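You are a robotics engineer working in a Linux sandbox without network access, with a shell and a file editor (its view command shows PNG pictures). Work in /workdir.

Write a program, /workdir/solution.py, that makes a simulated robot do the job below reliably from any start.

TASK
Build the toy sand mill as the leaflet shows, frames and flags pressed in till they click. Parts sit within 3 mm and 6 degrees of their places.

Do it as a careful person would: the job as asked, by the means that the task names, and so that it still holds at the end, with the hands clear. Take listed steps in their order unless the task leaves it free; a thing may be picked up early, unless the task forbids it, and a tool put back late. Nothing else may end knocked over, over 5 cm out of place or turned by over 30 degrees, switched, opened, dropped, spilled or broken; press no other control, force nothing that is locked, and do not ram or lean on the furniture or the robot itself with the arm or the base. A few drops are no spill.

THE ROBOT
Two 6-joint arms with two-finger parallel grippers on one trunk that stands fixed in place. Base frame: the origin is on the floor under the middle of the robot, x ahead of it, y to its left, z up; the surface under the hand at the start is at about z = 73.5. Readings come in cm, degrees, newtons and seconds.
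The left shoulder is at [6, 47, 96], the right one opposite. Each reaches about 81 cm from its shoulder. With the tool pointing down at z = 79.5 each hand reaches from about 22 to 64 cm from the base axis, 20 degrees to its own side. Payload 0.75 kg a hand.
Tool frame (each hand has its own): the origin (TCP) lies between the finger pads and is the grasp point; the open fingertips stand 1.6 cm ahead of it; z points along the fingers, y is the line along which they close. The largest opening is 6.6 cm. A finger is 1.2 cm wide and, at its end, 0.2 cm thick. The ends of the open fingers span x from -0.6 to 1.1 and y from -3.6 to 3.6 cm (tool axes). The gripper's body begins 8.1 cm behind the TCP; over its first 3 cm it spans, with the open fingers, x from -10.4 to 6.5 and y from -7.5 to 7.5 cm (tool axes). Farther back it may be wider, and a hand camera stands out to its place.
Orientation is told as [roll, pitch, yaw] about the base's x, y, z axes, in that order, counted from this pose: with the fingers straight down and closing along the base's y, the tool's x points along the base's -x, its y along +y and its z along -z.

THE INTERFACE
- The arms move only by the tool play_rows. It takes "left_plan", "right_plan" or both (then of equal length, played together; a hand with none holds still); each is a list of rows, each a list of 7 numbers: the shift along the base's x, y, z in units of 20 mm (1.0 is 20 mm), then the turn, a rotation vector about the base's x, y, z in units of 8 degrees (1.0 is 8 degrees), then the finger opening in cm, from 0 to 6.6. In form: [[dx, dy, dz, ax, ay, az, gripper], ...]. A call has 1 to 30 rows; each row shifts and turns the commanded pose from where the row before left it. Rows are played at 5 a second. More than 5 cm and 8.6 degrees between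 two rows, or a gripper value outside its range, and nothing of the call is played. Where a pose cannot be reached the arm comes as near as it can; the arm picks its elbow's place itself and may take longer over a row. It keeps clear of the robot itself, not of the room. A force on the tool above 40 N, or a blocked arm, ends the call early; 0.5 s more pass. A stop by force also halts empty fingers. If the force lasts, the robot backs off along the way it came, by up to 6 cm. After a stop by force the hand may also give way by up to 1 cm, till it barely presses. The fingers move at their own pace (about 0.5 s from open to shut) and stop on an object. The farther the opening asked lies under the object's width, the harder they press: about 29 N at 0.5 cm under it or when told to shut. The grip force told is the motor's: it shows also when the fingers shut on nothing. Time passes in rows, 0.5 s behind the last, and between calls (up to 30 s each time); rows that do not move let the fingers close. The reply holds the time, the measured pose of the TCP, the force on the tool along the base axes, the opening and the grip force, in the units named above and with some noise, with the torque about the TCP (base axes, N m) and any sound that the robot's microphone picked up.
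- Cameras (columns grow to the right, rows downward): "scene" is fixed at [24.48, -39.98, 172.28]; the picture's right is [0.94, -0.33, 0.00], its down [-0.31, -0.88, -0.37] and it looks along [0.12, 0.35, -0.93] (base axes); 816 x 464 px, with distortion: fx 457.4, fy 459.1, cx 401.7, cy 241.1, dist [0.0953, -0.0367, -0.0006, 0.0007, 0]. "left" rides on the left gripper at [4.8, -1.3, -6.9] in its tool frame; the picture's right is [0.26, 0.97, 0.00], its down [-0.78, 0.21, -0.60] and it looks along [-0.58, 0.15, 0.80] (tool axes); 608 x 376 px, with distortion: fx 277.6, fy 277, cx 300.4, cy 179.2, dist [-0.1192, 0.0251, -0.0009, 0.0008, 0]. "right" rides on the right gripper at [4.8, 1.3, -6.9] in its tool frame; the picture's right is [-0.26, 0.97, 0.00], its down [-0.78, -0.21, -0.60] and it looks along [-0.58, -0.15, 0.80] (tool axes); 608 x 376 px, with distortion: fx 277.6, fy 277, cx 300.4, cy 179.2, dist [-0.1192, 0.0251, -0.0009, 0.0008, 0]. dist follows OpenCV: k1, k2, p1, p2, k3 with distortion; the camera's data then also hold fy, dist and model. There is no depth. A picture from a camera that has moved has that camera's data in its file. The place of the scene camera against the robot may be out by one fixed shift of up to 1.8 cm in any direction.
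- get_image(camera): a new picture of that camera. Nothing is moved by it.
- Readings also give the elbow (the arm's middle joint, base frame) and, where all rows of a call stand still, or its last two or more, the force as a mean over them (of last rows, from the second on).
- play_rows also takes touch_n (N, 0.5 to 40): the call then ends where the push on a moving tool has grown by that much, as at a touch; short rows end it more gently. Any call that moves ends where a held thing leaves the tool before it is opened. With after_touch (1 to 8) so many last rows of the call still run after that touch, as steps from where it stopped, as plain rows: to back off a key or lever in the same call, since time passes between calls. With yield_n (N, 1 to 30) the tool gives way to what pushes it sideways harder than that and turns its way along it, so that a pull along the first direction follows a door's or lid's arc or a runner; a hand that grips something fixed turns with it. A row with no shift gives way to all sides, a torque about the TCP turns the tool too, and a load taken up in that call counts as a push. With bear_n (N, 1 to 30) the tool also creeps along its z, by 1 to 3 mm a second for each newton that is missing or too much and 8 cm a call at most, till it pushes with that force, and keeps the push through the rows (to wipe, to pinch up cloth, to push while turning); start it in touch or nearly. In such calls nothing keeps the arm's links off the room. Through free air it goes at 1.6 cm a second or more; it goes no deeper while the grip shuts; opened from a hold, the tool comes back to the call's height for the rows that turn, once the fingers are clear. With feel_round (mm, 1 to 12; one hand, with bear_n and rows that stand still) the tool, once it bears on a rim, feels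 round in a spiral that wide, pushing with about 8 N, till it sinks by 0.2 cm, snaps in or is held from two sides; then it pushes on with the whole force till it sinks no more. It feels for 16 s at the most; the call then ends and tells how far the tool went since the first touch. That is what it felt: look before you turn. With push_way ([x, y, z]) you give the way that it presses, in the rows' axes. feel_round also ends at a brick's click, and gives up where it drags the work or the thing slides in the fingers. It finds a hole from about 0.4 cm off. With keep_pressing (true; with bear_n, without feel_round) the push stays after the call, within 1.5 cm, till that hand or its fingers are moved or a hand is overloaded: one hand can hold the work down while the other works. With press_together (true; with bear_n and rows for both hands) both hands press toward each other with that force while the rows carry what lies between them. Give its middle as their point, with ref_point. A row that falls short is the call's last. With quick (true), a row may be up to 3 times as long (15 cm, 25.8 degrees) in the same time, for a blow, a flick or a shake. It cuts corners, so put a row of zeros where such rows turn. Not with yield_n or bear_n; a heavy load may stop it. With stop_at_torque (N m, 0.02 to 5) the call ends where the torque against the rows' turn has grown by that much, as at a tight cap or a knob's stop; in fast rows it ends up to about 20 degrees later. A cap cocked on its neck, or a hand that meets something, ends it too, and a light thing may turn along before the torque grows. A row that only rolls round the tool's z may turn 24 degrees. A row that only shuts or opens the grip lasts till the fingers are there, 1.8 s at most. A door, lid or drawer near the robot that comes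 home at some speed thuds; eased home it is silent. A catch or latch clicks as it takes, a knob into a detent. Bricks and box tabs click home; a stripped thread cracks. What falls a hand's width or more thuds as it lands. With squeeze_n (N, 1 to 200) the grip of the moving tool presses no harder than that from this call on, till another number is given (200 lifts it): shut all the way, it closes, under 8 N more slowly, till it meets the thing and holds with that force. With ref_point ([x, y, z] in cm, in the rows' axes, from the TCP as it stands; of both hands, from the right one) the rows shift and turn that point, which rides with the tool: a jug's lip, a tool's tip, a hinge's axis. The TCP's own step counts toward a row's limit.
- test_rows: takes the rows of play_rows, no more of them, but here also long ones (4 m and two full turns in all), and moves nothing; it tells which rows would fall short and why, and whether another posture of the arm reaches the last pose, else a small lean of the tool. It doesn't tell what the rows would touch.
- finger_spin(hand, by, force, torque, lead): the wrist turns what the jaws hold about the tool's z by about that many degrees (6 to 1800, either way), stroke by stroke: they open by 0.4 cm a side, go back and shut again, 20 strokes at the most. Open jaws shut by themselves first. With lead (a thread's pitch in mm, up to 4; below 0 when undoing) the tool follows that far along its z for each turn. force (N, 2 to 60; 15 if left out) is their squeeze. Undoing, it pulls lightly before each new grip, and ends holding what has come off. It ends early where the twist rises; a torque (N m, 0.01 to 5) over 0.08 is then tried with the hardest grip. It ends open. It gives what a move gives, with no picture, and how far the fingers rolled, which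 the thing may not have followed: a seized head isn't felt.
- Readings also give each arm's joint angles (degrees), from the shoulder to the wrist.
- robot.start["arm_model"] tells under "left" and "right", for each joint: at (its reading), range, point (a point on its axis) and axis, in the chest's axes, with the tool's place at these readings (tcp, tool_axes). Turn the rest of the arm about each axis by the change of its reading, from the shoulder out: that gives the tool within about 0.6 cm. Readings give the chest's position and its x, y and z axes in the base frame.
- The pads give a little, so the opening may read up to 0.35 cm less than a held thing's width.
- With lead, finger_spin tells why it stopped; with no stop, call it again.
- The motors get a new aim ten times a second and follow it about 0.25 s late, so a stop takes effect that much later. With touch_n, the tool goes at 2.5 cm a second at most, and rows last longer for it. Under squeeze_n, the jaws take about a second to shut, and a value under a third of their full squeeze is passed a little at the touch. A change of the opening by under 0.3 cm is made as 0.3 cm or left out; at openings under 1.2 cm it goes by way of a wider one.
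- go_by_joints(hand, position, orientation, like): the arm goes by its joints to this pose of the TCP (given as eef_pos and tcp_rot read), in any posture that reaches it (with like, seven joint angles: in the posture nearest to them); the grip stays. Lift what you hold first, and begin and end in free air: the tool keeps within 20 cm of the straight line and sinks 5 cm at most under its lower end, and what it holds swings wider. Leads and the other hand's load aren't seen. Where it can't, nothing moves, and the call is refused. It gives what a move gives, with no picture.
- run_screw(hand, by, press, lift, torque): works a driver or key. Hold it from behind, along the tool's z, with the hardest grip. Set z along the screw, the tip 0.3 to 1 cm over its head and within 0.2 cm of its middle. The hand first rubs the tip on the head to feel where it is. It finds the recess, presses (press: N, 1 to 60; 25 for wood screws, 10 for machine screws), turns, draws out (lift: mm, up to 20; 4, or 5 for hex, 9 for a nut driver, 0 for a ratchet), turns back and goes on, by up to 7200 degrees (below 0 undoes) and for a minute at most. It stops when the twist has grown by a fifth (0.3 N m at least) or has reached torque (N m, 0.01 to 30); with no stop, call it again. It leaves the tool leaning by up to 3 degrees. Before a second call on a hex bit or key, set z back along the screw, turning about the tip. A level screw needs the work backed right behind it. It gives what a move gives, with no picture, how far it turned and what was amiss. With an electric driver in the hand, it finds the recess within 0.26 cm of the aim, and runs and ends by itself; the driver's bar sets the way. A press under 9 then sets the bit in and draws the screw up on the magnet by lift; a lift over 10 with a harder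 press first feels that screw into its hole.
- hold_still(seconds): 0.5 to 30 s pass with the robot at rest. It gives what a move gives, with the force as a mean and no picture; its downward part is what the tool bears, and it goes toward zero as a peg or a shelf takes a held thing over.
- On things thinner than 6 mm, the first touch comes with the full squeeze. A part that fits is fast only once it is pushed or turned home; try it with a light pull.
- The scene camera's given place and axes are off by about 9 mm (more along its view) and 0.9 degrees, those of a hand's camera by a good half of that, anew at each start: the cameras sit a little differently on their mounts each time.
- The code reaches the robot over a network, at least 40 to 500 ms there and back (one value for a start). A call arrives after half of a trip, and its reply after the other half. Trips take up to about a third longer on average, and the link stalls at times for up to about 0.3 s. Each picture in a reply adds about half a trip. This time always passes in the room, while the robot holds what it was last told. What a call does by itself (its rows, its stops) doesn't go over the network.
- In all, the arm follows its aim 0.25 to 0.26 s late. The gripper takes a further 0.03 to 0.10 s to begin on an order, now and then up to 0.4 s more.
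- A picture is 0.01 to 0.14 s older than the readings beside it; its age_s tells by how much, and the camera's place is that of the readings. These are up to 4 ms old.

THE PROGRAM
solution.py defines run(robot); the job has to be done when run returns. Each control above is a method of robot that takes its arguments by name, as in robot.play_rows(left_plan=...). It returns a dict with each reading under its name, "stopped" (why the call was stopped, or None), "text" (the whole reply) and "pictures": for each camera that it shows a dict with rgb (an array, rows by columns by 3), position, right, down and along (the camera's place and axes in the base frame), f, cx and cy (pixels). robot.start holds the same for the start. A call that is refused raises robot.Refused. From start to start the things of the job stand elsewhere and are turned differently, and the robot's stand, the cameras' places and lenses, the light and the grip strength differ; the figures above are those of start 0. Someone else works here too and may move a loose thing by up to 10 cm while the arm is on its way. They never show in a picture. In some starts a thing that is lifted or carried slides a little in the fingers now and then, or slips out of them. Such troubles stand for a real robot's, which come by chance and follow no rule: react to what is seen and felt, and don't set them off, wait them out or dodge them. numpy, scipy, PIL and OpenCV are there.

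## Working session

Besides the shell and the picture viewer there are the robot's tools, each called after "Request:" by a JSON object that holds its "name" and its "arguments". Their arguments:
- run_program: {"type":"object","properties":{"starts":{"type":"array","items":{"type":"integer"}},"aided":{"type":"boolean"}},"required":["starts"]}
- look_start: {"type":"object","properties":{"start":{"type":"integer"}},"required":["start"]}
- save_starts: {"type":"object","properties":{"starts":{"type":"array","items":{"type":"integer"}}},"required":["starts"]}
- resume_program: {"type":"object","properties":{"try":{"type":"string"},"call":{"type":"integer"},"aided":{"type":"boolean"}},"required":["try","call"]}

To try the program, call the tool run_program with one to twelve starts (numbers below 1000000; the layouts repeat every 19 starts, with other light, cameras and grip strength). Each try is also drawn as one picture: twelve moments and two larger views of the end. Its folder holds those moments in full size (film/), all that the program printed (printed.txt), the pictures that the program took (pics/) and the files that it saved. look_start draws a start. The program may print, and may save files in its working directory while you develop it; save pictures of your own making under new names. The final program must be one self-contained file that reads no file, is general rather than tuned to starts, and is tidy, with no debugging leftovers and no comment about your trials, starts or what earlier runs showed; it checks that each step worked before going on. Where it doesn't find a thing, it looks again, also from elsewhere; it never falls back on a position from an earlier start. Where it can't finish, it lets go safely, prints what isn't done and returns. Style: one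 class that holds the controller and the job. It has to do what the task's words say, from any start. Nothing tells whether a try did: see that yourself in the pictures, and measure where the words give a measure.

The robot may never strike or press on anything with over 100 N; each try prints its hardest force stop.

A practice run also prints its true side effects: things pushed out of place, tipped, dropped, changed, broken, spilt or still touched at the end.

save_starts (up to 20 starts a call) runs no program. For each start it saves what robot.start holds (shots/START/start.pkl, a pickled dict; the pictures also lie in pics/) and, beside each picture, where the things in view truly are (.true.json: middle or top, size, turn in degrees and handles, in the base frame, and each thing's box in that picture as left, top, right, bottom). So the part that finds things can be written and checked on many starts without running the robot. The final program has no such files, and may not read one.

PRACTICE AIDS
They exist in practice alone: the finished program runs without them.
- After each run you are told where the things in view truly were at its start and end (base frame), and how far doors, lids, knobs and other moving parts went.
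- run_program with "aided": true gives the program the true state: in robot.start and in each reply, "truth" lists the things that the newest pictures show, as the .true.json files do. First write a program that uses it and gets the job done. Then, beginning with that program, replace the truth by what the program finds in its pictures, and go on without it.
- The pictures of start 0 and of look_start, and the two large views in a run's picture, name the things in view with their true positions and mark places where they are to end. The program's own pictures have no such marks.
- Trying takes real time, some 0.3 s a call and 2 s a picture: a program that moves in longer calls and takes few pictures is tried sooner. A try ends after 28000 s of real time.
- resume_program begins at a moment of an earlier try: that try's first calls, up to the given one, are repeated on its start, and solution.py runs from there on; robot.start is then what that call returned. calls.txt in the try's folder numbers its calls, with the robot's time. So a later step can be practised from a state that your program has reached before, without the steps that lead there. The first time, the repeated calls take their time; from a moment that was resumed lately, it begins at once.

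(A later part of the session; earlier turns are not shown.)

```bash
        its_kind, base, helper = part.kind, site.base, self.arms[OTHER[arm.hand]]
        axes = carrier_of(site)[:3, :3]
        grip_now = SimpleNamespace(tool=inv(part.pose), width=arm.width, cost=0.0)
        probe = copy(part)
        probe.kind = SimpleNamespace(**{**vars(its_kind), "grips": [grip_now]})
        found = self.site_holds(probe, site).get((arm.hand, 0))
        if not found:
            raise RuntimeError(f"the {its_kind.name} sits in the fingers so that it cannot be put in")
        twin = inv(self.site_pose(site)) @ found.tool @ part.pose
        part.pose = part.pose @ inv(pose(rotation=twin[:3, :3]))

        def tool_at(shift):
            return moved(nearest_twin(its_kind, self.site_pose(site), found.tool @ part.pose), axes @ shift) @ inv(part.pose)

        def foot():
            return apply(part.pose, its_kind.foot)

        post = base and self.post(helper, self.site_pose(site)[:3, 3], arm, [tool_at(0 * Z), tool_at(site.way[0])])
        if post is None:
            helper = None
        else:
            helper.opening = WIDEST
            self.travel(helper, post)
        self.travel(arm, tool_at(site.way[0]))
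        for shift in site.way[1:]:
            if base:
                self.sight(arm, helper, part, base)
            self.settle(arm, tool_at(shift), foot(), 0.15)
        if base:
            self.sight(arm, helper, part, base)
        self.nudge(arm, tool_at((its_kind.entry + 0.45) * Z), foot())
        self.settle(arm, tool_at((its_kind.entry + 0.2) * Z), foot(), 0.07 if base else 0.3, 10)
        self.shift(arm, -0.65 * Z)
        self.lift(arm, (tool_at(0 * Z)[2, 3] - arm.pose[2, 3]) * Z, 0.35)
        self.press(arm, part, tool_at(0 * Z), its_kind.clicks and base is self.basin)
        self.let_go(arm, part, base)
        if base:
            self.sight(arm, helper, part, base)
            shift, rotation = misfit(its_kind, place_of(part), self.site_pose(site))
            if base is self.basin and (shift > 0.3 or rotation > 5):
                raise RuntimeError(f"the {its_kind.name} sits {10 * shift:.0f} mm and {rotation:.0f} degrees off its place")

    def press(self, arm, part, home, click):
        """Presses the held part straight down, lightly or till it clicks."""
        q = inverse(arm.hand, moved(arm.pose, (home[2, 3] - arm.pose[2, 3]) * Z))
        point = apply(place_of(part), part.kind.foot)
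        for force in (3, 8, 13, 18, 23, 28) if click else (1.5,):
            self.push(arm, q, point, -force * Z)
            if "click" in self.reply["text"].lower():
                break
        self.push(arm, arm.q, point, 0 * Z)

    def let_go(self, arm, part, base):
        """Opens the fingers and draws them back from the part."""
        attach(part, base)
        self.set_fingers(arm, arm.width + SLACK)
        tree = self.obstacles()

        def room_along(way):
            joints = [inverse(arm.hand, moved(arm.pose, way * distance)) for distance in (1, 2, 3, 4.5)]
            return sum(-9 if q is None else min(self.room(arm_balls(arm.hand, q, arm.width), tree), 0.5) for q in joints)

        self.lift(arm, 4.5 * max((-arm.pose[:3, 2], Z, unit(Z - arm.pose[:3, 2])), key=room_along))

    # ------------------------------------------------------------------------------- the job

    def bring(self, part, sites):
        """Gets a part into one of the sites, by way of stopovers if it has to."""
        for _ in range(4):
            arm, site = self.pick(part, sites)
            self.place(arm, part, site)
            if any(site is each for each in sites):
                return
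        raise RuntimeError(f"the {part.kind.name} did not get to its place")

    def set_basin(self):
        """Step 1: stands the basin between the boards, where both hands reach it."""
        corners = np.array([apply(board.pose, (-BOARD_HALF[0], side * BOARD_HALF[1], 0)) for board, side in zip(self.boards, (-1, 1))])
        x, y = max(corners[:, 0].max() + 5, 35), np.clip(MIDDLE, corners[1, 1] + 11, corners[0, 1] - 10.5)
        self.bring(self.basin, [self.site(self.basin.kind, pose((x, y, TABLE), turn(-45 * Z)))])

    def steps(self):
        """The leaflet's further steps, as a kind, a place in the basin and what it sits on."""
        away = np.sign(self.basin.pose[:3, 0] @ (self.basin.pose[:3, 3] - SHOULDER["left"]))
        for name, height, support in LEAFLET:
            first = SPAN * (1 if name == "flag" else away)
            for x in (first, -first) if KINDS[name].clicks else (0,):
                yield KINDS[name], pose((x, 0, height)), support

    def do_step(self, its_kind, seat, support):
        loose = [each for each in self.things if each.kind is its_kind and each.seat is None]
        part = loose[0] if loose else self.find(its_kind)
        supports = [each for each in self.things if each.kind.name == support and each.seat is not None]
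        sides = (1, -1) if its_kind.name in ("funnel", "sieve") else (0,)
        self.bring(part, [self.site(its_kind, seat, self.basin, supports, side) for side in sides])
        part.seat, part.pose = seat, nearest_twin(its_kind, part.pose, seat)

    def build(self):
        self.survey()
        self.set_basin()
        for step in self.steps():
            self.do_step(*step)
        for arm in self.arms.values():
            self.park(arm)


def run(robot):
    MillBuilder(robot).build()
E
python - <<'E'
from ed import *
redef('f_search','resting_poses','''
def resting_poses(its_kind, step):
    """Ways in which a part may lie on the table at x = y = 0, each with the number of its rest."""
    for number, rest in enumerate(its_kind.rests):
        level = norm(rest) % 180 == 0
        yaws = range(0, 180 if level and its_kind.flips else 360, 360 if level and its_kind.axis is Z else step)
        for yaw in range(-24, 25, 6) if its_kind.colour == "wood" else yaws:
            rotation = turn(yaw * Z) @ turn(rest)
            yield number, pose((TABLE - (its_kind.mesh.corners @ rotation[2]).min()) * Z, rotation)
''')
sub('f_search','resting_poses(its_kind):\n            centre, ray = apply(place, shape.middle), view.pose[:3, 3] - spot\n            place = moved(place, spot + ray * (centre[2] - spot[2]) / ray[2] - centre)','resting_poses(its_kind, 12):\n            centre, ray = apply(place, shape.middle), view.pose[:3, 3] - spot\n            place = moved(place, spot + ray * (centre[2] + 0.7 - spot[2]) / ray[2] - centre)')
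open('src/f_search.py','a').write('''def convincing(find):
    return find is not None and find.merit > 0.33 and find.detail > 0


''')
# the basin's label must survive the twin change
sub('h_job','''        twin = inv(self.site_pose(site)) @ found.tool @ part.pose
        part.pose = part.pose @ inv(pose(rotation=twin[:3, :3]))
''','')
E
cat >> devwrap.py <<'E'

import traceback,io
class KP(pickle.Pickler):
    def persistent_id(s,o):
        if isinstance(o,NS) and KINDS.get(getattr(o,'name',None)) is o: return o.name
class KU(pickle.Unpickler):
    def persistent_load(s,n): return KINDS[n]
LOG=None
def log(*a): print(*a,file=LOG or sys.stdout,flush=True)
def ps(p): return '%s %s'%(p[:3,3].round(2),turn_of(p).round(1))
def ts(t): return '%s yaw%.0f tilt%.0f roll%.0f'%(t[:3,3].round(1),wrap(heading(t[:,1])-90),np.degrees(np.arctan2(-t[2,0],-t[2,2])),np.degrees(np.arcsin(t[2,1])))
_fit=fit; DEV=NS(b=None,f=None,n=0,quiet=0)
def fit(views,parts,*a):
    b=DEV.b; keep=b and not DEV.quiet and all(hasattr(v,'pic') for v in views)
    if keep:
        lite=[NS(**{k:x for k,x in vars(v).items() if k not in('image','hsv','masks','blocked')}) for v in views]
        KP(DEV.f).dump((b.robot.n,lite,parts,a)); DEV.f.flush(); before=[x.pose for x in (parts[-1],parts[0],views[0])]
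    _fit(views,parts,*a)
    if keep:
        p=parts[-1]; log('  fit#%d'%DEV.n,p.kind.name,'held' if p.base and p.base.hand else '','s%.2f n%d'%(p.score,p.support),offset(before[0],p.pose),*(('| base s%.2f'%parts[0].score,offset(before[1],parts[0].pose)) if len(parts)>1 else ()),'| views',np.array([v.score for v in views])); DEV.n+=1
_search=search
def search(*a):
    DEV.quiet+=1
    try: p=_search(*a)
    finally: DEV.quiet-=1
    if DEV.b and len(a[0])>1: log('  search',a[1].name,p and ('m%.2f d%.2f'%(p.merit,p.detail),middle_of(p),round(angle(p.pose[:3,2],Z))))
    return p
STD=('time','left_','right_','chest','left joints','right joints')
class Dev(MillBuilder):
    def __init__(s,robot):
        global LOG
        LOG=open('log.txt','w'); super().__init__(Rec(robot)); DEV.b=s; DEV.f=open('fits.pkl','wb'); s.k=0
    def at(s): return '[%d t%.0f cpu%.0f]'%(s.robot.n,s.reply['time'],time.process_time())
    def look(s,arm,picture=None):
        v=super().look(arm,picture)
        if picture is None: v.pic=s.robot.pics-1; v.widths={h:a.width for h,a in s.arms.items()}; v.first=v.pose
        return v
    def take_in(s,r):
        super().take_in(r); x=[l for l in r['text'].split('\n') if not l.startswith(STD)]
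        if x and s.robot.n: log('  !!',s.at(),x)
    def save(s,tag):
        f=open('state_%s.pkl'%tag,'wb'); KP(f).dump({k:v for k,v in vars(s).items() if k!='robot'}); f.close()
    def plan(s,part,sites):
        s.save('plan%d'%s.robot.n); o=super().plan(part,sites)
        log(' plan',s.at(),part.kind.name,middle_of(part),o[0].hand,ts(o[2]),'w',o[1].width,'direct' if any(o[3] is x for x in sites) else 'via '+ps(o[3].pose)); return o
    def travel(s,arm,tool):
        super().travel(arm,tool); e=offset(arm.pose,tool); log('  travel',s.at(),arm.hand[0],ts(tool),'q',arm.q.round(),'err %.1f %.1f'%(norm(e[:3]),norm(e[3:])))
    def nudge(s,arm,*a):
        e=super().nudge(arm,*a); log('    nudge',e); return e
    def push(s,arm,q,point,force,*a):
        super().push(arm,q,point,force,*a); log('   push',s.at(),force,offset(forward(arm.hand,q),arm.pose),s.reply[arm.hand+'_wrist_force'],'w',arm.width)
    def check_held(s,arm,*a):
        log('  held w',arm.width); return super().check_held(arm,*a)
    def place(s,arm,part,site):
        try: return super().place(arm,part,site)
        finally: log(' placed',s.at(),part.kind.name,misfit(part.kind,place_of(part),s.site_pose(site)),ps(part.pose),s.true(part.kind.name))
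    def true(s,name):
        T=getattr(s.robot,'seen',[]); B=[t for t in T if 'basin' in t['name']]; P=[t for t in T if NAMES.get(t['name'])==name]
        if not B: return ''
        b=pose(np.array(B[0]['centre'])-.8*Z,turn(Z*B[0]['yaw']))
        return 'TRUE '+' '.join('%s y%.0f t%d'%(apply(inv(b),t['centre']),wrap(t['yaw']-B[0]['yaw']),t['tilt']) for t in P)+' basin %s %s'%(B[0]['centre'],B[0]['yaw'])
    def do_step(s,*a):
        s.save('step%d'%s.k); log('STEP',s.k,a[0].name,s.at()); super().do_step(*a); s.k+=1
    def set_basin(s):
        s.save('basin'); log('BASIN',s.at(),[a.bias for a in s.arms.values()]); super().set_basin()
E
cat > t_full.py <<'E'

def run(robot):
    cv2.setNumThreads(1); b=Dev(robot)
    try: b.build()
    except Exception: log(traceback.format_exc()); print('FAILED at step',b.k,traceback.format_exc().split('\n')[-2])
    log('END',b.at())
E
cat > tmp/t6.py <<'E'
from t2 import *
exec(open('devwrap.py').read())
run=sys.argv[1]; b,V=replay(run); b.calibrate(V); b.read_label(V); print(run,'basin yaw',heading(b.basin.pose[:,0]))
for n,_,_ in LEAFLET:
    for k in range(1+KINDS[n].clicks): p=search(V[2:],KINDS[n],b.things); b.things.append(p); assert convincing(p),n
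KP(open(f'tmp/s_{run}.pkl','wb')).dump({k:v for k,v in vars(b).items() if k!='robot'}); print(time.process_time())
E
cat > tmp/t7.py <<'E'
import sys; sys.path.insert(0,'/workdir')
from dev import *
exec(open('devwrap.py').read())
class Dry(MillBuilder):
    def __init__(s,f): vars(s).update(KU(open(f,'rb')).load())
    def survey(s): pass
    def park(s,a): pass
    def pick(s,part,sites):
        attach(part,None); t0=time.time(); arm,hold,tool,site=s.plan(part,sites)
        key=(arm.hand,[g is hold for g in part.kind.grips].index(True)); e=s.site_holds(part,site)[key]; a=s.holds(part,part.pose,[(part.kind.entry + 1.5) * Z])[key]
        h=s.arms[OTHER[arm.hand]]; post=site.base and s.post(h,s.site_pose(site)[:3,3],arm,[e.tool])
        print(' %-12s'%part.kind.name,arm.hand[0],ts(tool)[17:],'c%.1f'%a.cost,'->',ts(e.tool),'c%.1f'%e.cost,'' if any(site is x for x in sites) else 'VIA','| post',post is not None and ts(post),'%.1fs'%(time.time()-t0))
        return arm,site
    def place(s,arm,part,site): part.base,part.pose=site.base,site.pose
Dry(f'tmp/s_{sys.argv[1]}.pkl').build()
E
./par.sh tmp/t6.py 009_start{4,5,9,10,14,15}; ./par.sh tmp/t7.py 009_start{4,5,9,10,14,15} | cut -c1-190
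```

```text
Traceback (most recent call last):
  File "/workdir/tmp/t6.py", line 1, in <module>
    from t2 import *
  File "/workdir/tmp/t2.py", line 2, in <module>
    from dev import *
  File "/workdir/dev.py", line 2, in <module>
    for _f in sorted(glob.glob('/workdir/src/*.py')): exec(compile(open(_f).read(),_f,'exec'))
                                                           ~~~~~~~^^^^^^^^^^^^^^^^^^^^^^^^^^^
  File "/workdir/src/h_job.py", line 2
    def survey(self):
IndentationError: unexpected indent
Traceback (most recent call last):
  File "/workdir/tmp/t6.py", line 1, in <module>
    from t2 import *
  File "/workdir/tmp/t2.py", line 2, in <module>
    from dev import *
  File "/workdir/dev.py", line 2, in <module>
    for _f in sorted(glob.glob('/workdir/src/*.py')): exec(compile(open(_f).read(),_f,'exec'))
                                                           ~~~~~~~^^^^^^^^^^^^^^^^^^^^^^^^^^^
  File "/workdir/src/h_job.py", line 2
    def survey(self):
IndentationError: unexpected indent
Traceback (most recent call last):
  File "/workdir/tmp/t6.py", line 1, in <module>
    from t2 import *
  File "/workdir/tmp/t2.py", line 2, in <module>
    from dev import *
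  File "/workdir/dev.py", line 2, in <module>
    for _f in sorted(glob.glob('/workdir/src/*.py')): exec(compile(open(_f).read(),_f,'exec'))
                                                           ~~~~~~~^^^^^^^^^^^^^^^^^^^^^^^^^^^
  File "/workdir/src/h_job.py", line 2
    def survey(self):
IndentationError: unexpected indent
Traceback (most recent call last):
  File "/workdir/tmp/t6.py", line 1, in <module>
    from t2 import *
  File "/workdir/tmp/t2.py", line 2, in <module>
    from dev import *
  File "/workdir/dev.py", line 2, in <module>
    for _f in sorted(glob.glob('/workdir/src/*.py')): exec(compile(open(_f).read(),_f,'exec'))
                                                           ~~~~~~~^^^^^^^^^^^^^^^^^^^^^^^^^^^
  File "/workdir/src/h_job.py", line 2
    def survey(self):
IndentationError: unexpected indent
Traceback (most recent call last):
  File "/workdir/tmp/t6.py", line 1, in <module>
    from t2 import *
  File "/workdir/tmp/t2.py", line 2, in <module>
    from dev import *
  File "/workdir/dev.py", line 2, in <module>
    for _f in sorted(glob.glob('/workdir/src/*.py')): exec(compile(open(_f).read(),_f,'exec'))
                                                           ~~~~~~~^^^^^^^^^^^^^^^^^^^^^^^^^^^
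  File "/workdir/src/h_job.py", line 2
    def survey(self):
IndentationError: unexpected indent
Traceback (most recent call last):
  File "/workdir/tmp/t6.py", line 1, in <module>
    from t2 import *
  File "/workdir/tmp/t2.py", line 2, in <module>
    from dev import *
  File "/workdir/dev.py", line 2, in <module>
    for _f in sorted(glob.glob('/workdir/src/*.py')): exec(compile(open(_f).read(),_f,'exec'))
                                                           ~~~~~~~^^^^^^^^^^^^^^^^^^^^^^^^^^^
  File "/workdir/src/h_job.py", line 2
    def survey(self):
IndentationError: unexpected indent
Traceback (most recent call last):
  File "/workdir/tmp/t7.py", line 2, in <module>
    from dev import *
  File "/workdir/dev.py", line 2, in <module>
    for _f in sorted(glob.glob('/workdir/src/*.py')): exec(compile(open(_f).read(),_f,'exec'))
                                                           ~~~~~~~^^^^^^^^^^^^^^^^^^^^^^^^^^^
  File "/workdir/src/h_job.py", line 2
    def survey(self):
IndentationError: unexpected indent
Traceback (most recent call last):
  File "/workdir/tmp/t7.py", line 2, in <module>
    from dev import *
  File "/workdir/dev.py", line 2, in <module>
    for _f in sorted(glob.glob('/workdir/src/*.py')): exec(compile(open(_f).read(),_f,'exec'))
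                                                           ~~~~~~~^^^^^^^^^^^^^^^^^^^^^^^^^^^
  File "/workdir/src/h_job.py", line 2
    def survey(self):
IndentationError: unexpected indent
Traceback (most recent call last):
  File "/workdir/tmp/t7.py", line 2, in <module>
    from dev import *
  File "/workdir/dev.py", line 2, in <module>
    for _f in sorted(glob.glob('/workdir/src/*.py')): exec(compile(open(_f).read(),_f,'exec'))
                                                           ~~~~~~~^^^^^^^^^^^^^^^^^^^^^^^^^^^
  File "/workdir/src/h_job.py", line 2
    def survey(self):
IndentationError: unexpected indent
Traceback (most recent call last):
  File "/workdir/tmp/t7.py", line 2, in <module>
    from dev import *
  File "/workdir/dev.py", line 2, in <module>
    for _f in sorted(glob.glob('/workdir/src/*.py')): exec(compile(open(_f).read(),_f,'exec'))
                                                           ~~~~~~~^^^^^^^^^^^^^^^^^^^^^^^^^^^
  File "/workdir/src/h_job.py", line 2
    def survey(self):
IndentationError: unexpected indent
Traceback (most recent call last):
  File "/workdir/tmp/t7.py", line 2, in <module>
    from dev import *
  File "/workdir/dev.py", line 2, in <module>
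    for _f in sorted(glob.glob('/workdir/src/*.py')): exec(compile(open(_f).read(),_f,'exec'))
                                                           ~~~~~~~^^^^^^^^^^^^^^^^^^^^^^^^^^^
  File "/workdir/src/h_job.py", line 2
    def survey(self):
IndentationError: unexpected indent
Traceback (most recent call last):
  File "/workdir/tmp/t7.py", line 2, in <module>
    from dev import *
  File "/workdir/dev.py", line 2, in <module>
    for _f in sorted(glob.glob('/workdir/src/*.py')): exec(compile(open(_f).read(),_f,'exec'))
                                                           ~~~~~~~^^^^^^^^^^^^^^^^^^^^^^^^^^^
  File "/workdir/src/h_job.py", line 2
    def survey(self):
IndentationError: unexpected indent
```

```bash
cd /workdir && ls -la . src tmp | head -100 && wc -l src/*.py && cat build.sh dev.py ed.py par.sh
```

```text
.:
total 148
drwxr-xr-x  8 agent agent  4096 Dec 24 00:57 .
drwxr-xr-x 22 root  root   4096 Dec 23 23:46 ..
-rw-r--r--  1 agent agent  2581 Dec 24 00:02 base.py
-rwxr-xr-x  1 agent agent   306 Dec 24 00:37 build.sh
-rw-r--r--  1 agent agent   169 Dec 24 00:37 dev.py
-rw-r--r--  1 agent agent  2560 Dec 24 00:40 devtools.py
-rw-r--r--  1 agent agent  4666 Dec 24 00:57 devwrap.py
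-rw-r--r--  1 agent agent   581 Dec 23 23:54 e1.py
-rw-r--r--  1 agent agent  2189 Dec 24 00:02 e2.py
-rw-r--r--  1 agent agent   679 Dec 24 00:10 e3.py
-rw-r--r--  1 agent agent  1643 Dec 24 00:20 e4.py
-rw-r--r--  1 agent agent  1433 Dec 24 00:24 e5.py
-rw-r--r--  1 agent agent   723 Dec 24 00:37 ed.py
-rw-r--r--  1 agent agent  1040 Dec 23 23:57 kin.py
-rwxr-xr-x  1 agent agent   291 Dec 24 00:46 par.sh
drwxr-xr-x  2 agent agent  4096 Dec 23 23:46 pics
drwxr-xr-x 17 agent agent  4096 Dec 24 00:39 runs
-rw-r--r--  1 agent agent  4908 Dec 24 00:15 shapes.py
drwxr-xr-x 21 agent agent  4096 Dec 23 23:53 shots
-rw-r--r--  1 agent agent 44192 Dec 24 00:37 solution.py
drwxr-xr-x  2 agent agent  4096 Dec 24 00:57 src
drwxr-xr-x  3 agent agent  4096 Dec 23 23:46 start0
-rw-r--r--  1 agent agent   215 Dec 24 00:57 t_full.py
-rw-r--r--  1 agent agent   364 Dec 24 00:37 t_survey.py
drwxr-xr-x  2 agent agent  4096 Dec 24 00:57 tmp

src:
total 104
drwxr-xr-x 2 agent agent  4096 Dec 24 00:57 .
drwxr-xr-x 8 agent agent  4096 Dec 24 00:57 ..
-rw-r--r-- 1 agent agent  2161 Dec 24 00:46 a_geom.py
-rw-r--r-- 1 agent agent  3692 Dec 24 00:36 b_kin.py
-rw-r--r-- 1 agent agent  4323 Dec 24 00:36 c_mesh.py
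-rw-r--r-- 1 agent agent  2155 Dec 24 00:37 cc_hand.py
-rw-r--r-- 1 agent agent  9814 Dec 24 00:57 d_parts.py
-rw-r--r-- 1 agent agent 15955 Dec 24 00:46 e_vision.py
-rw-r--r-- 1 agent agent  8414 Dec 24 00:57 f_search.py
-rw-r--r-- 1 agent agent  7909 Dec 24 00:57 g_robot.py
-rw-r--r-- 1 agent agent 25064 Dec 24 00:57 h_job.py

tmp:
total 10840
drwxr-xr-x 2 agent agent    4096 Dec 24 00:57 .
drwxr-xr-x 8 agent agent    4096 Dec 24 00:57 ..
-rw-r--r-- 1 agent agent    2951 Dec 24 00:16 P.pkl
-rw-r--r-- 1 agent agent    1431 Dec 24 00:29 a.py
-rw-r--r-- 1 agent agent     684 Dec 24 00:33 b1.py
-rw-r--r-- 1 agent agent    1787 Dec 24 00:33 b2.py
-rw-r--r-- 1 agent agent    1222 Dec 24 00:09 cr2.py
-rw-r--r-- 1 agent agent     858 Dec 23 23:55 crop.py
-rw-r--r-- 1 agent agent     686 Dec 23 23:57 f.py
-rw-r--r-- 1 agent agent    6686 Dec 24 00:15 fing.pkl
-rw-r--r-- 1 agent agent   28589 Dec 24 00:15 init.pkl
-rw-r--r-- 1 agent agent    1913 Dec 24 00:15 init.py
-rw-r--r-- 1 agent agent  142058 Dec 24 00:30 lay.png
-rw-r--r-- 1 agent agent    1385 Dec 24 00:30 lay.py
-rw-r--r-- 1 agent agent 2586759 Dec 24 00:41 m.png
-rw-r--r-- 1 agent agent 2039602 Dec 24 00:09 m1.png
-rw-r--r-- 1 agent agent     567 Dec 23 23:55 mont.py
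-rw-r--r-- 1 agent agent    2020 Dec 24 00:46 o1
-rw-r--r-- 1 agent agent     979 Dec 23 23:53 ov.py
-rw-r--r-- 1 agent agent 3066626 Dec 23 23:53 ov0.png
-rw-r--r-- 1 agent agent 2701506 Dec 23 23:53 ov1.png
-rw-r--r-- 1 agent agent    2287 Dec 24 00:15 pf2.py
-rw-r--r-- 1 agent agent    3624 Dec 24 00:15 pfit.py
-rw-r--r-- 1 agent agent     963 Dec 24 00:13 plot.py
-rw-r--r-- 1 agent agent  420060 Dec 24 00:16 poses.pkl
-rw-r--r-- 1 agent agent    1198 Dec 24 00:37 t1.py
-rw-r--r-- 1 agent agent     933 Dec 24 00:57 t2.py
-rw-r--r-- 1 agent agent     665 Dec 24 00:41 t3.py
-rw-r--r-- 1 agent agent     853 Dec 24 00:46 t4.py
-rw-r--r-- 1 agent agent     348 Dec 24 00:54 t5.py
-rw-r--r-- 1 agent agent     420 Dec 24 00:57 t6.py
-rw-r--r-- 1 agent agent     961 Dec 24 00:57 t7.py
   78 src/a_geom.py
   85 src/b_kin.py
   92 src/c_mesh.py
   46 src/cc_hand.py
  203 src/d_parts.py
  295 src/e_vision.py
  147 src/f_search.py
  149 src/g_robot.py
  466 src/h_job.py
 1561 total
#!/bin/bash
# build.sh [tail]: concatenates the sources; with a tail, a development version
cd /workdir; cat $(ls src/*.py | LC_ALL=C sort) > solution.py
if [ -n "$1" ]; then cat devtools.py devwrap.py $1 >> solution.py; fi
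python -c "import ast;ast.parse(open('solution.py').read())" && wc -l solution.py
import glob,pickle,json,sys,time,os
for _f in sorted(glob.glob('/workdir/src/*.py')): exec(compile(open(_f).read(),_f,'exec'))
exec(open('/workdir/devtools.py').read())
def sub(f,a,b):
    f='/workdir/src/'+f+'.py' if '.' not in f else f
    s=open(f).read(); assert s.count(a)==1,(f,a,s.count(a)); open(f,'w').write(s.replace(a,b))
def redef(f,name,new):
    "replace a whole def (function or method) by new text"
    import re
    f='/workdir/src/'+f+'.py' if '.' not in f else f
    L=open(f).read().split('\n'); I=[i for i,l in enumerate(L) if re.match(r'( {4})?def '+name+r'\(',l)]; assert len(I)==1,(name,I)
    i=I[0]; ind=len(L[i])-len(L[i].lstrip()); j=i+1
    while j<len(L) and (not L[j].strip() or len(L[j])-len(L[j].lstrip())>ind): j+=1
    if new:
        while not L[j-1].strip(): j-=1
    open(f,'w').write('\n'.join(L[:i]+(new.strip('\n').split('\n') if new else [])+L[j:]))
#!/bin/bash
# par.sh script args...: runs the script on each arg, two at a time
export OMP_NUM_THREADS=1 OPENBLAS_NUM_THREADS=1; s=$1; shift
printf '%s\n' "$@" | xargs -P2 -I{} sh -c "python $s {} > /workdir/tmp/o_{} 2>&1"
for a in "$@"; do cat /workdir/tmp/o_$a; rm /workdir/tmp/o_$a; done
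```

```bash
cd /workdir && cat src/a_geom.py src/b_kin.py src/c_mesh.py src/cc_hand.py
```

```text
"""Builds the toy sand mill with two arms, guided by the hand cameras.

Every part has a small mesh.  The meshes are fitted to the edges in the pictures, which tells
where a part lies against the fingers and where a held part hangs against the mill.
Lengths are in cm, angles in degrees, poses are 4 x 4 matrices.
"""
from copy import copy
from functools import lru_cache
from types import SimpleNamespace

import cv2
import numpy as np
from scipy.optimize import least_squares
from scipy.spatial import cKDTree
from scipy.spatial.distance import cdist
from scipy.spatial.transform import Rotation

# ------------------------------------------------------------------------------------- poses

X, Y, Z = np.eye(3)
norm = np.linalg.norm


def unit(v):
    return v / np.maximum(norm(v, axis=-1, keepdims=True), 1e-12)


def turn(vector):
    """Rotation matrix of a rotation vector."""
    return cv2.Rodrigues(np.radians(np.asarray(vector, float)))[0]


def turn_of(matrix):
    """Rotation vector of a rotation matrix or of a pose."""
    return Rotation.from_matrix(matrix[:3, :3]).as_rotvec(degrees=True)


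def pose(position=(0, 0, 0), rotation=np.eye(3)):
    result = np.eye(4)
    result[:3, :3], result[:3, 3] = rotation, position
    return result


def inv(p):
    return pose(-p[:3, :3].T @ p[:3, 3], p[:3, :3].T)


def apply(p, points):
    return np.asarray(points, float) @ p[:3, :3].T + p[:3, 3]


def moved(p, shift=(0, 0, 0), vector=(0, 0, 0)):
    """The pose shifted, and turned about its own origin, both in the outer axes."""
    return pose(p[:3, 3] + shift, turn(vector) @ p[:3, :3])


def offset(start, end):
    """Shift and rotation vector that `moved` needs to take one pose to another."""
    return np.r_[end[:3, 3] - start[:3, 3], turn_of(end[:3, :3] @ start[:3, :3].T)]


def angle(a, b):
    return np.degrees(np.arccos(np.clip(unit(a) @ unit(b), -1, 1)))


def swing(a, b):
    """Rotation vector of the least turn that takes direction a to direction b."""
    return unit(np.cross(a, b)) * angle(a, b)


def heading(v):
    return np.degrees(np.arctan2(v[1], v[0]))


def wrap(degrees):
    return (degrees + 180) % 360 - 180


# -------------------------------------------------------------------------------------- arms

SIDE = {"left": -1, "right": 1}
OTHER = {"left": "right", "right": "left"}
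SHOULDER = {hand: np.array([6.0, -47.0 * side, 96.0]) for hand, side in SIDE.items()}
UPPER_ARM, FOREARM, HAND = np.array([5.955, 0.0, 30.0]), 30.0, 19.975
JOINT_LOW = np.array([-168.0, -55.0, 24.0, -168.0, 12.0, -168.0])
JOINT_HIGH = np.array([168.0, 66.0, 165.0, 168.0, 120.0, 168.0])
DOWN = np.diag([-1.0, 1.0, -1.0])


def chain(hand, q):
    """Tool pose at these joint angles, with a point on each joint's axis and the axes."""
    point, rotation = SHOULDER[hand], np.eye(3)
    points, axes = [], []
    roll = SIDE[hand] * Z
    links = (0 * Z, UPPER_ARM, FOREARM * Z, 0 * Z, 0 * Z, HAND * Z)
    for value, axis, link in zip(q, (roll, Y, Y, roll, Y, roll), links):
        points.append(point)
        axes.append(rotation @ axis)
        rotation = rotation @ turn(axis * value)
        point = point + rotation @ link
    return pose(point, rotation), np.array(points), np.array(axes)


def forward(hand, q):
    return chain(hand, q)[0]


def jacobian(hand, q, point):
    """Shift of a point that rides with the tool, and the tool's turn, per degree of each joint."""
    _, points, axes = chain(hand, q)
    return np.vstack([np.radians(np.cross(axes, point - points)).T, axes.T])


def inverse(hand, tool):
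    """Joint angles for a tool pose, elbow up and wrist bent down; None if it is too far off."""
    wrist = tool[:3, 3] - HAND * tool[:3, 2] - SHOULDER[hand]
    span, upper = norm(wrist), norm(UPPER_ARM)
    if not 10 < span < upper + FOREARM:
        return None
    crank = angle(UPPER_ARM, Z)
    lift = np.degrees(np.arccos((upper ** 2 + span ** 2 - FOREARM ** 2) / (2 * upper * span)))
    bend = np.degrees(np.arccos((span ** 2 - upper ** 2 - FOREARM ** 2) / (2 * upper * FOREARM)))
    waist, shoulder, elbow = heading(wrist), angle(wrist, Z) - lift - crank, bend + crank
    rest = (turn(Z * waist) @ turn(Y * (shoulder + elbow))).T @ tool[:3, :3]
    side = SIDE[hand]
    return np.array([side * waist, shoulder, elbow, side * heading(rest[:, 2]), angle(rest[:, 2], Z),
                     side * heading([-rest[2, 0], rest[2, 1]])])


def attitude(yaw, tilt=0.0):
    """The tool pointing down, then leaning so that its fingers point to the heading `yaw`."""
    return turn(Z * yaw) @ turn(-Y * tilt) @ DOWN


def posture(hand, tool):
    """Joint angles for a tool pose if the arm can take it with some room to spare, else None."""
    q = inverse(hand, tool)
    return q if q is not None and (JOINT_LOW < q).all() and (q < JOINT_HIGH).all() else None


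def strain(q):
    """How awkward a posture is: a stretched elbow, a straight wrist, much roll."""
    if q is None:
        return np.inf
    return (max(50 - q[2], 0) / 16) ** 2 + (max(35 - q[4], 0) / 18) ** 2 + (q[3] / 110) ** 2 + (q[5] / 140) ** 4


def raised(hand, tool, height):
    """The tool pose swung up about the shoulder by about that height, which keeps it in reach."""
    wrist = tool[:3, 3] - HAND * tool[:3, 2] - SHOULDER[hand]
    return moved(tool, turn(unit(np.cross(wrist, Z)) * np.degrees(height / norm(wrist))) @ wrist - wrist)


def joint_path(hand, stops, step):
    """Joint angles through these stops, so close that the tool goes about `step` from one to the next."""
    path = []
    for a, b in zip(stops, stops[1:]):
        poses = [forward(hand, q) for q in np.linspace(a, b, 5)]
        shift, rotation = sum(norm(offset(*pair).reshape(2, 3), axis=1) for pair in zip(poses, poses[1:]))
        path += list(np.linspace(a, b, int(max(shift / step, rotation / 7.5)) + 2)[1:])
    return path


# ------------------------------------------------------------------------------------ meshes
# A face is a list of loops: its outline, counter-clockwise from outside, and then its holes.


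def circle(radius, z, x=0.0, count=28):
    a = np.arange(count) * 2 * np.pi / count
    radius *= 1 + (np.pi / count) ** 2 / 4
    return np.c_[x + radius * np.cos(a), radius * np.sin(a), np.full(count, z)]


def rectangle(half_x, half_y, z, x=0.0, y=0.0):
    return np.array([[x + i * half_x, y + j * half_y, z] for i, j in ((1, 1), (-1, 1), (-1, -1), (1, -1))])


def rounded(half_x, half_y, radius, z):
    corners = rectangle(half_x - radius, half_y - radius, z)
    return np.array([corner + radius * np.array([np.cos(a), np.sin(a), 0])
                     for k, corner in enumerate(corners) for a in np.linspace(k, k + 1, 7) * np.pi / 2])


def loft(rings, bottom=True, top=True):
    """Skin over a stack of rings.  Rings that go downward make the wall of a hole."""
    faces = [[np.array([a[i - 1], a[i], b[i], b[i - 1]])] for a, b in zip(rings, rings[1:]) for i in range(len(a))]
    return faces + [[rings[0][::-1]]] * bottom + [[rings[-1]]] * top


def lathe(profile, count=28):
    return loft([circle(radius, z, count=count) for radius, z in profile])


def block(low, high, through=(), blind=()):
    """A block between two rings, with holes that are given as rings from the top down."""
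    faces = loft([low, high], False, False)
    faces.append([high] + [hole[0][::-1] for hole in (*through, *blind)])
    faces.append([low[::-1]] + [hole[-1] for hole in through])
    for hole in through:
        faces += loft(hole, False, False)
    for hole in blind:
        faces += loft(hole, False, True)
    return faces


def plate(outline, half):
    return loft([np.c_[outline, np.full(len(outline), z)] for z in (-half, half)])


def placed(faces, rotation):
    return [[loop @ rotation.T for loop in face] for face in faces]


def mesh(faces):
    """Signed triangles to test what is hidden, and edges with their two faces to find in pictures."""
    normals, anchors, triangles, owners, edges = [], [], [], [], {}
    for index, face in enumerate(faces):
        normals.append(unit(np.cross(face[0], np.roll(face[0], -1, 0)).sum(0)))
        anchors.append(face[0][0])
        for loop in face:
            triangles += [(loop[0], a, b) for a, b in zip(loop[1:], loop[2:])]
            owners += [index] * (len(loop) - 2)
            keys = [tuple(point) for point in np.round(loop, 6)]
            for i in range(len(loop)):
                edges.setdefault(frozenset((keys[i - 1], keys[i])), [loop[i - 1], loop[i], index, index])[3] = index
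    normals, triangles = np.array(normals), np.array(triangles)
    start, end, first, second = (np.array(column) for column in zip(*edges.values()))
    low, high = triangles.min((0, 1)), triangles.max((0, 1))
    return SimpleNamespace(
        corners=np.vstack([face[0] for face in faces]), cuts=np.cumsum([0] + [len(face[0]) for face in faces]),
        normals=normals, anchors=np.array(anchors), triangles=triangles, owners=np.array(owners),
        start=start, end=end, first=first, second=second, low=low, high=high, middle=(low + high) / 2,
        sharp=(normals[first] * normals[second]).sum(1) < 0.8,
        convex=(np.cross(normals[first], normals[second]) * (end - start)).sum(1) > 0)


def cloud_of(faces, spacing=0.3):
    """Points all over the faces, to keep the hands clear of them."""
    points = []
    for outline, *_ in faces:
        for a, b in zip(outline, np.roll(outline, -1, 0)):
            points.append(np.linspace(a, b, int(norm(b - a) / spacing) + 2))
        first = unit(outline[1] - outline[0])
        axes = np.array([first, np.cross(unit(np.cross(outline, np.roll(outline, -1, 0)).sum(0)), first)])
        flat = ((outline - outline[0]) @ axes.T).astype(np.float32)
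        grid = np.stack(np.meshgrid(*map(np.arange, flat.min(0), flat.max(0), (spacing, spacing))), -1).reshape(-1, 2)
        inside = np.array([cv2.pointPolygonTest(flat, point, False) > 0 for point in grid.tolist()], bool)
        points.append(outline[0] + grid[inside] @ axes)
    return thinned(np.vstack(points), 0.8 * spacing)


def thinned(points, spacing):
    return points[np.unique(np.round(points / spacing), axis=0, return_index=True)[1]]


# ------------------------------------------------------------------------------------- hands

FINGERTIP, WIDEST = 1.6, 6.6


def finger_ring(back, side, width):
    """Cross-section of a finger, this far back from its tip."""
    low, high = max(-0.17 - 0.353 * back, -2.1), min(0.83 + 0.196 * back, 2.0)
    inner, thickness = width / 2 + min(0.095 * back, 0.5), min(0.15 + 0.35 * back, 2.8)
    return rectangle((high - low) / 2, thickness / 2, FINGERTIP - back, (low + high) / 2, side * (inner + thickness / 2))


def finger_faces(width, backs):
    return [face for side in (-1, 1) for face in loft([finger_ring(back, side, width) for back in backs])]


@lru_cache(maxsize=None)
def hand_balls(hand, width):
    """Balls that fill the hand, in the tool's axes: rows of x, y, z, radius and the room it needs."""
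    balls = [(5.4, 1.45 * SIDE[hand], -7.7, 1.5), (-4, 0, -13, 1.6), (0, 0, -13, 3.3), (0, 0, -17, 3.3)]
    balls += [(x, y, -9.3, 1.3) for x in (-1.8, 0, 1.8) for y in np.linspace(-6.3, 6.3, 7)]
    balls += [(x, y, z, 1.6) for x, z in ((-9.2, -11.8), (-7, -13)) for y in (-1, 1)]
    for side in (-1, 1):
        for back in (0.08, 0.35, 0.7, 1.1, 1.6, 2.2, 2.9, 3.7, 4.7, 5.9, 7.2, 8.5):
            ring = finger_ring(back, side, width)
            low, high, middle = ring.min(0), ring.max(0), ring.mean(0)
            radius = (high[1] - low[1]) / 2
            balls += [(x, *middle[1:], radius) for x in np.linspace(low[0] + radius, high[0] - radius, 3)]
    balls = np.array(balls)
    return np.c_[balls, 0.2 + 0.05 * (FINGERTIP - balls[:, 2])]


def arm_balls(hand, q, width, load=None):
    """The same in the base frame, with the forearm and with points of a held part."""
    tool, joints, _ = chain(hand, q)
    balls = hand_balls(hand, round(width, 1))
    if load is not None:
        balls = np.vstack([balls, np.c_[load, np.full((len(load), 2), 0.2)]])
    forearm = np.c_[np.linspace(joints[3], joints[2], 6), np.full(6, 3.5), np.full(6, 1.2)]
    return np.vstack([np.c_[apply(tool, balls[:, :3]), balls[:, 3:]], forearm])


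def gap_between(a, b):
    return (cdist(a[:, :3], b[:, :3]) - a[:, 3:4] - b[:, 3]).min()
```

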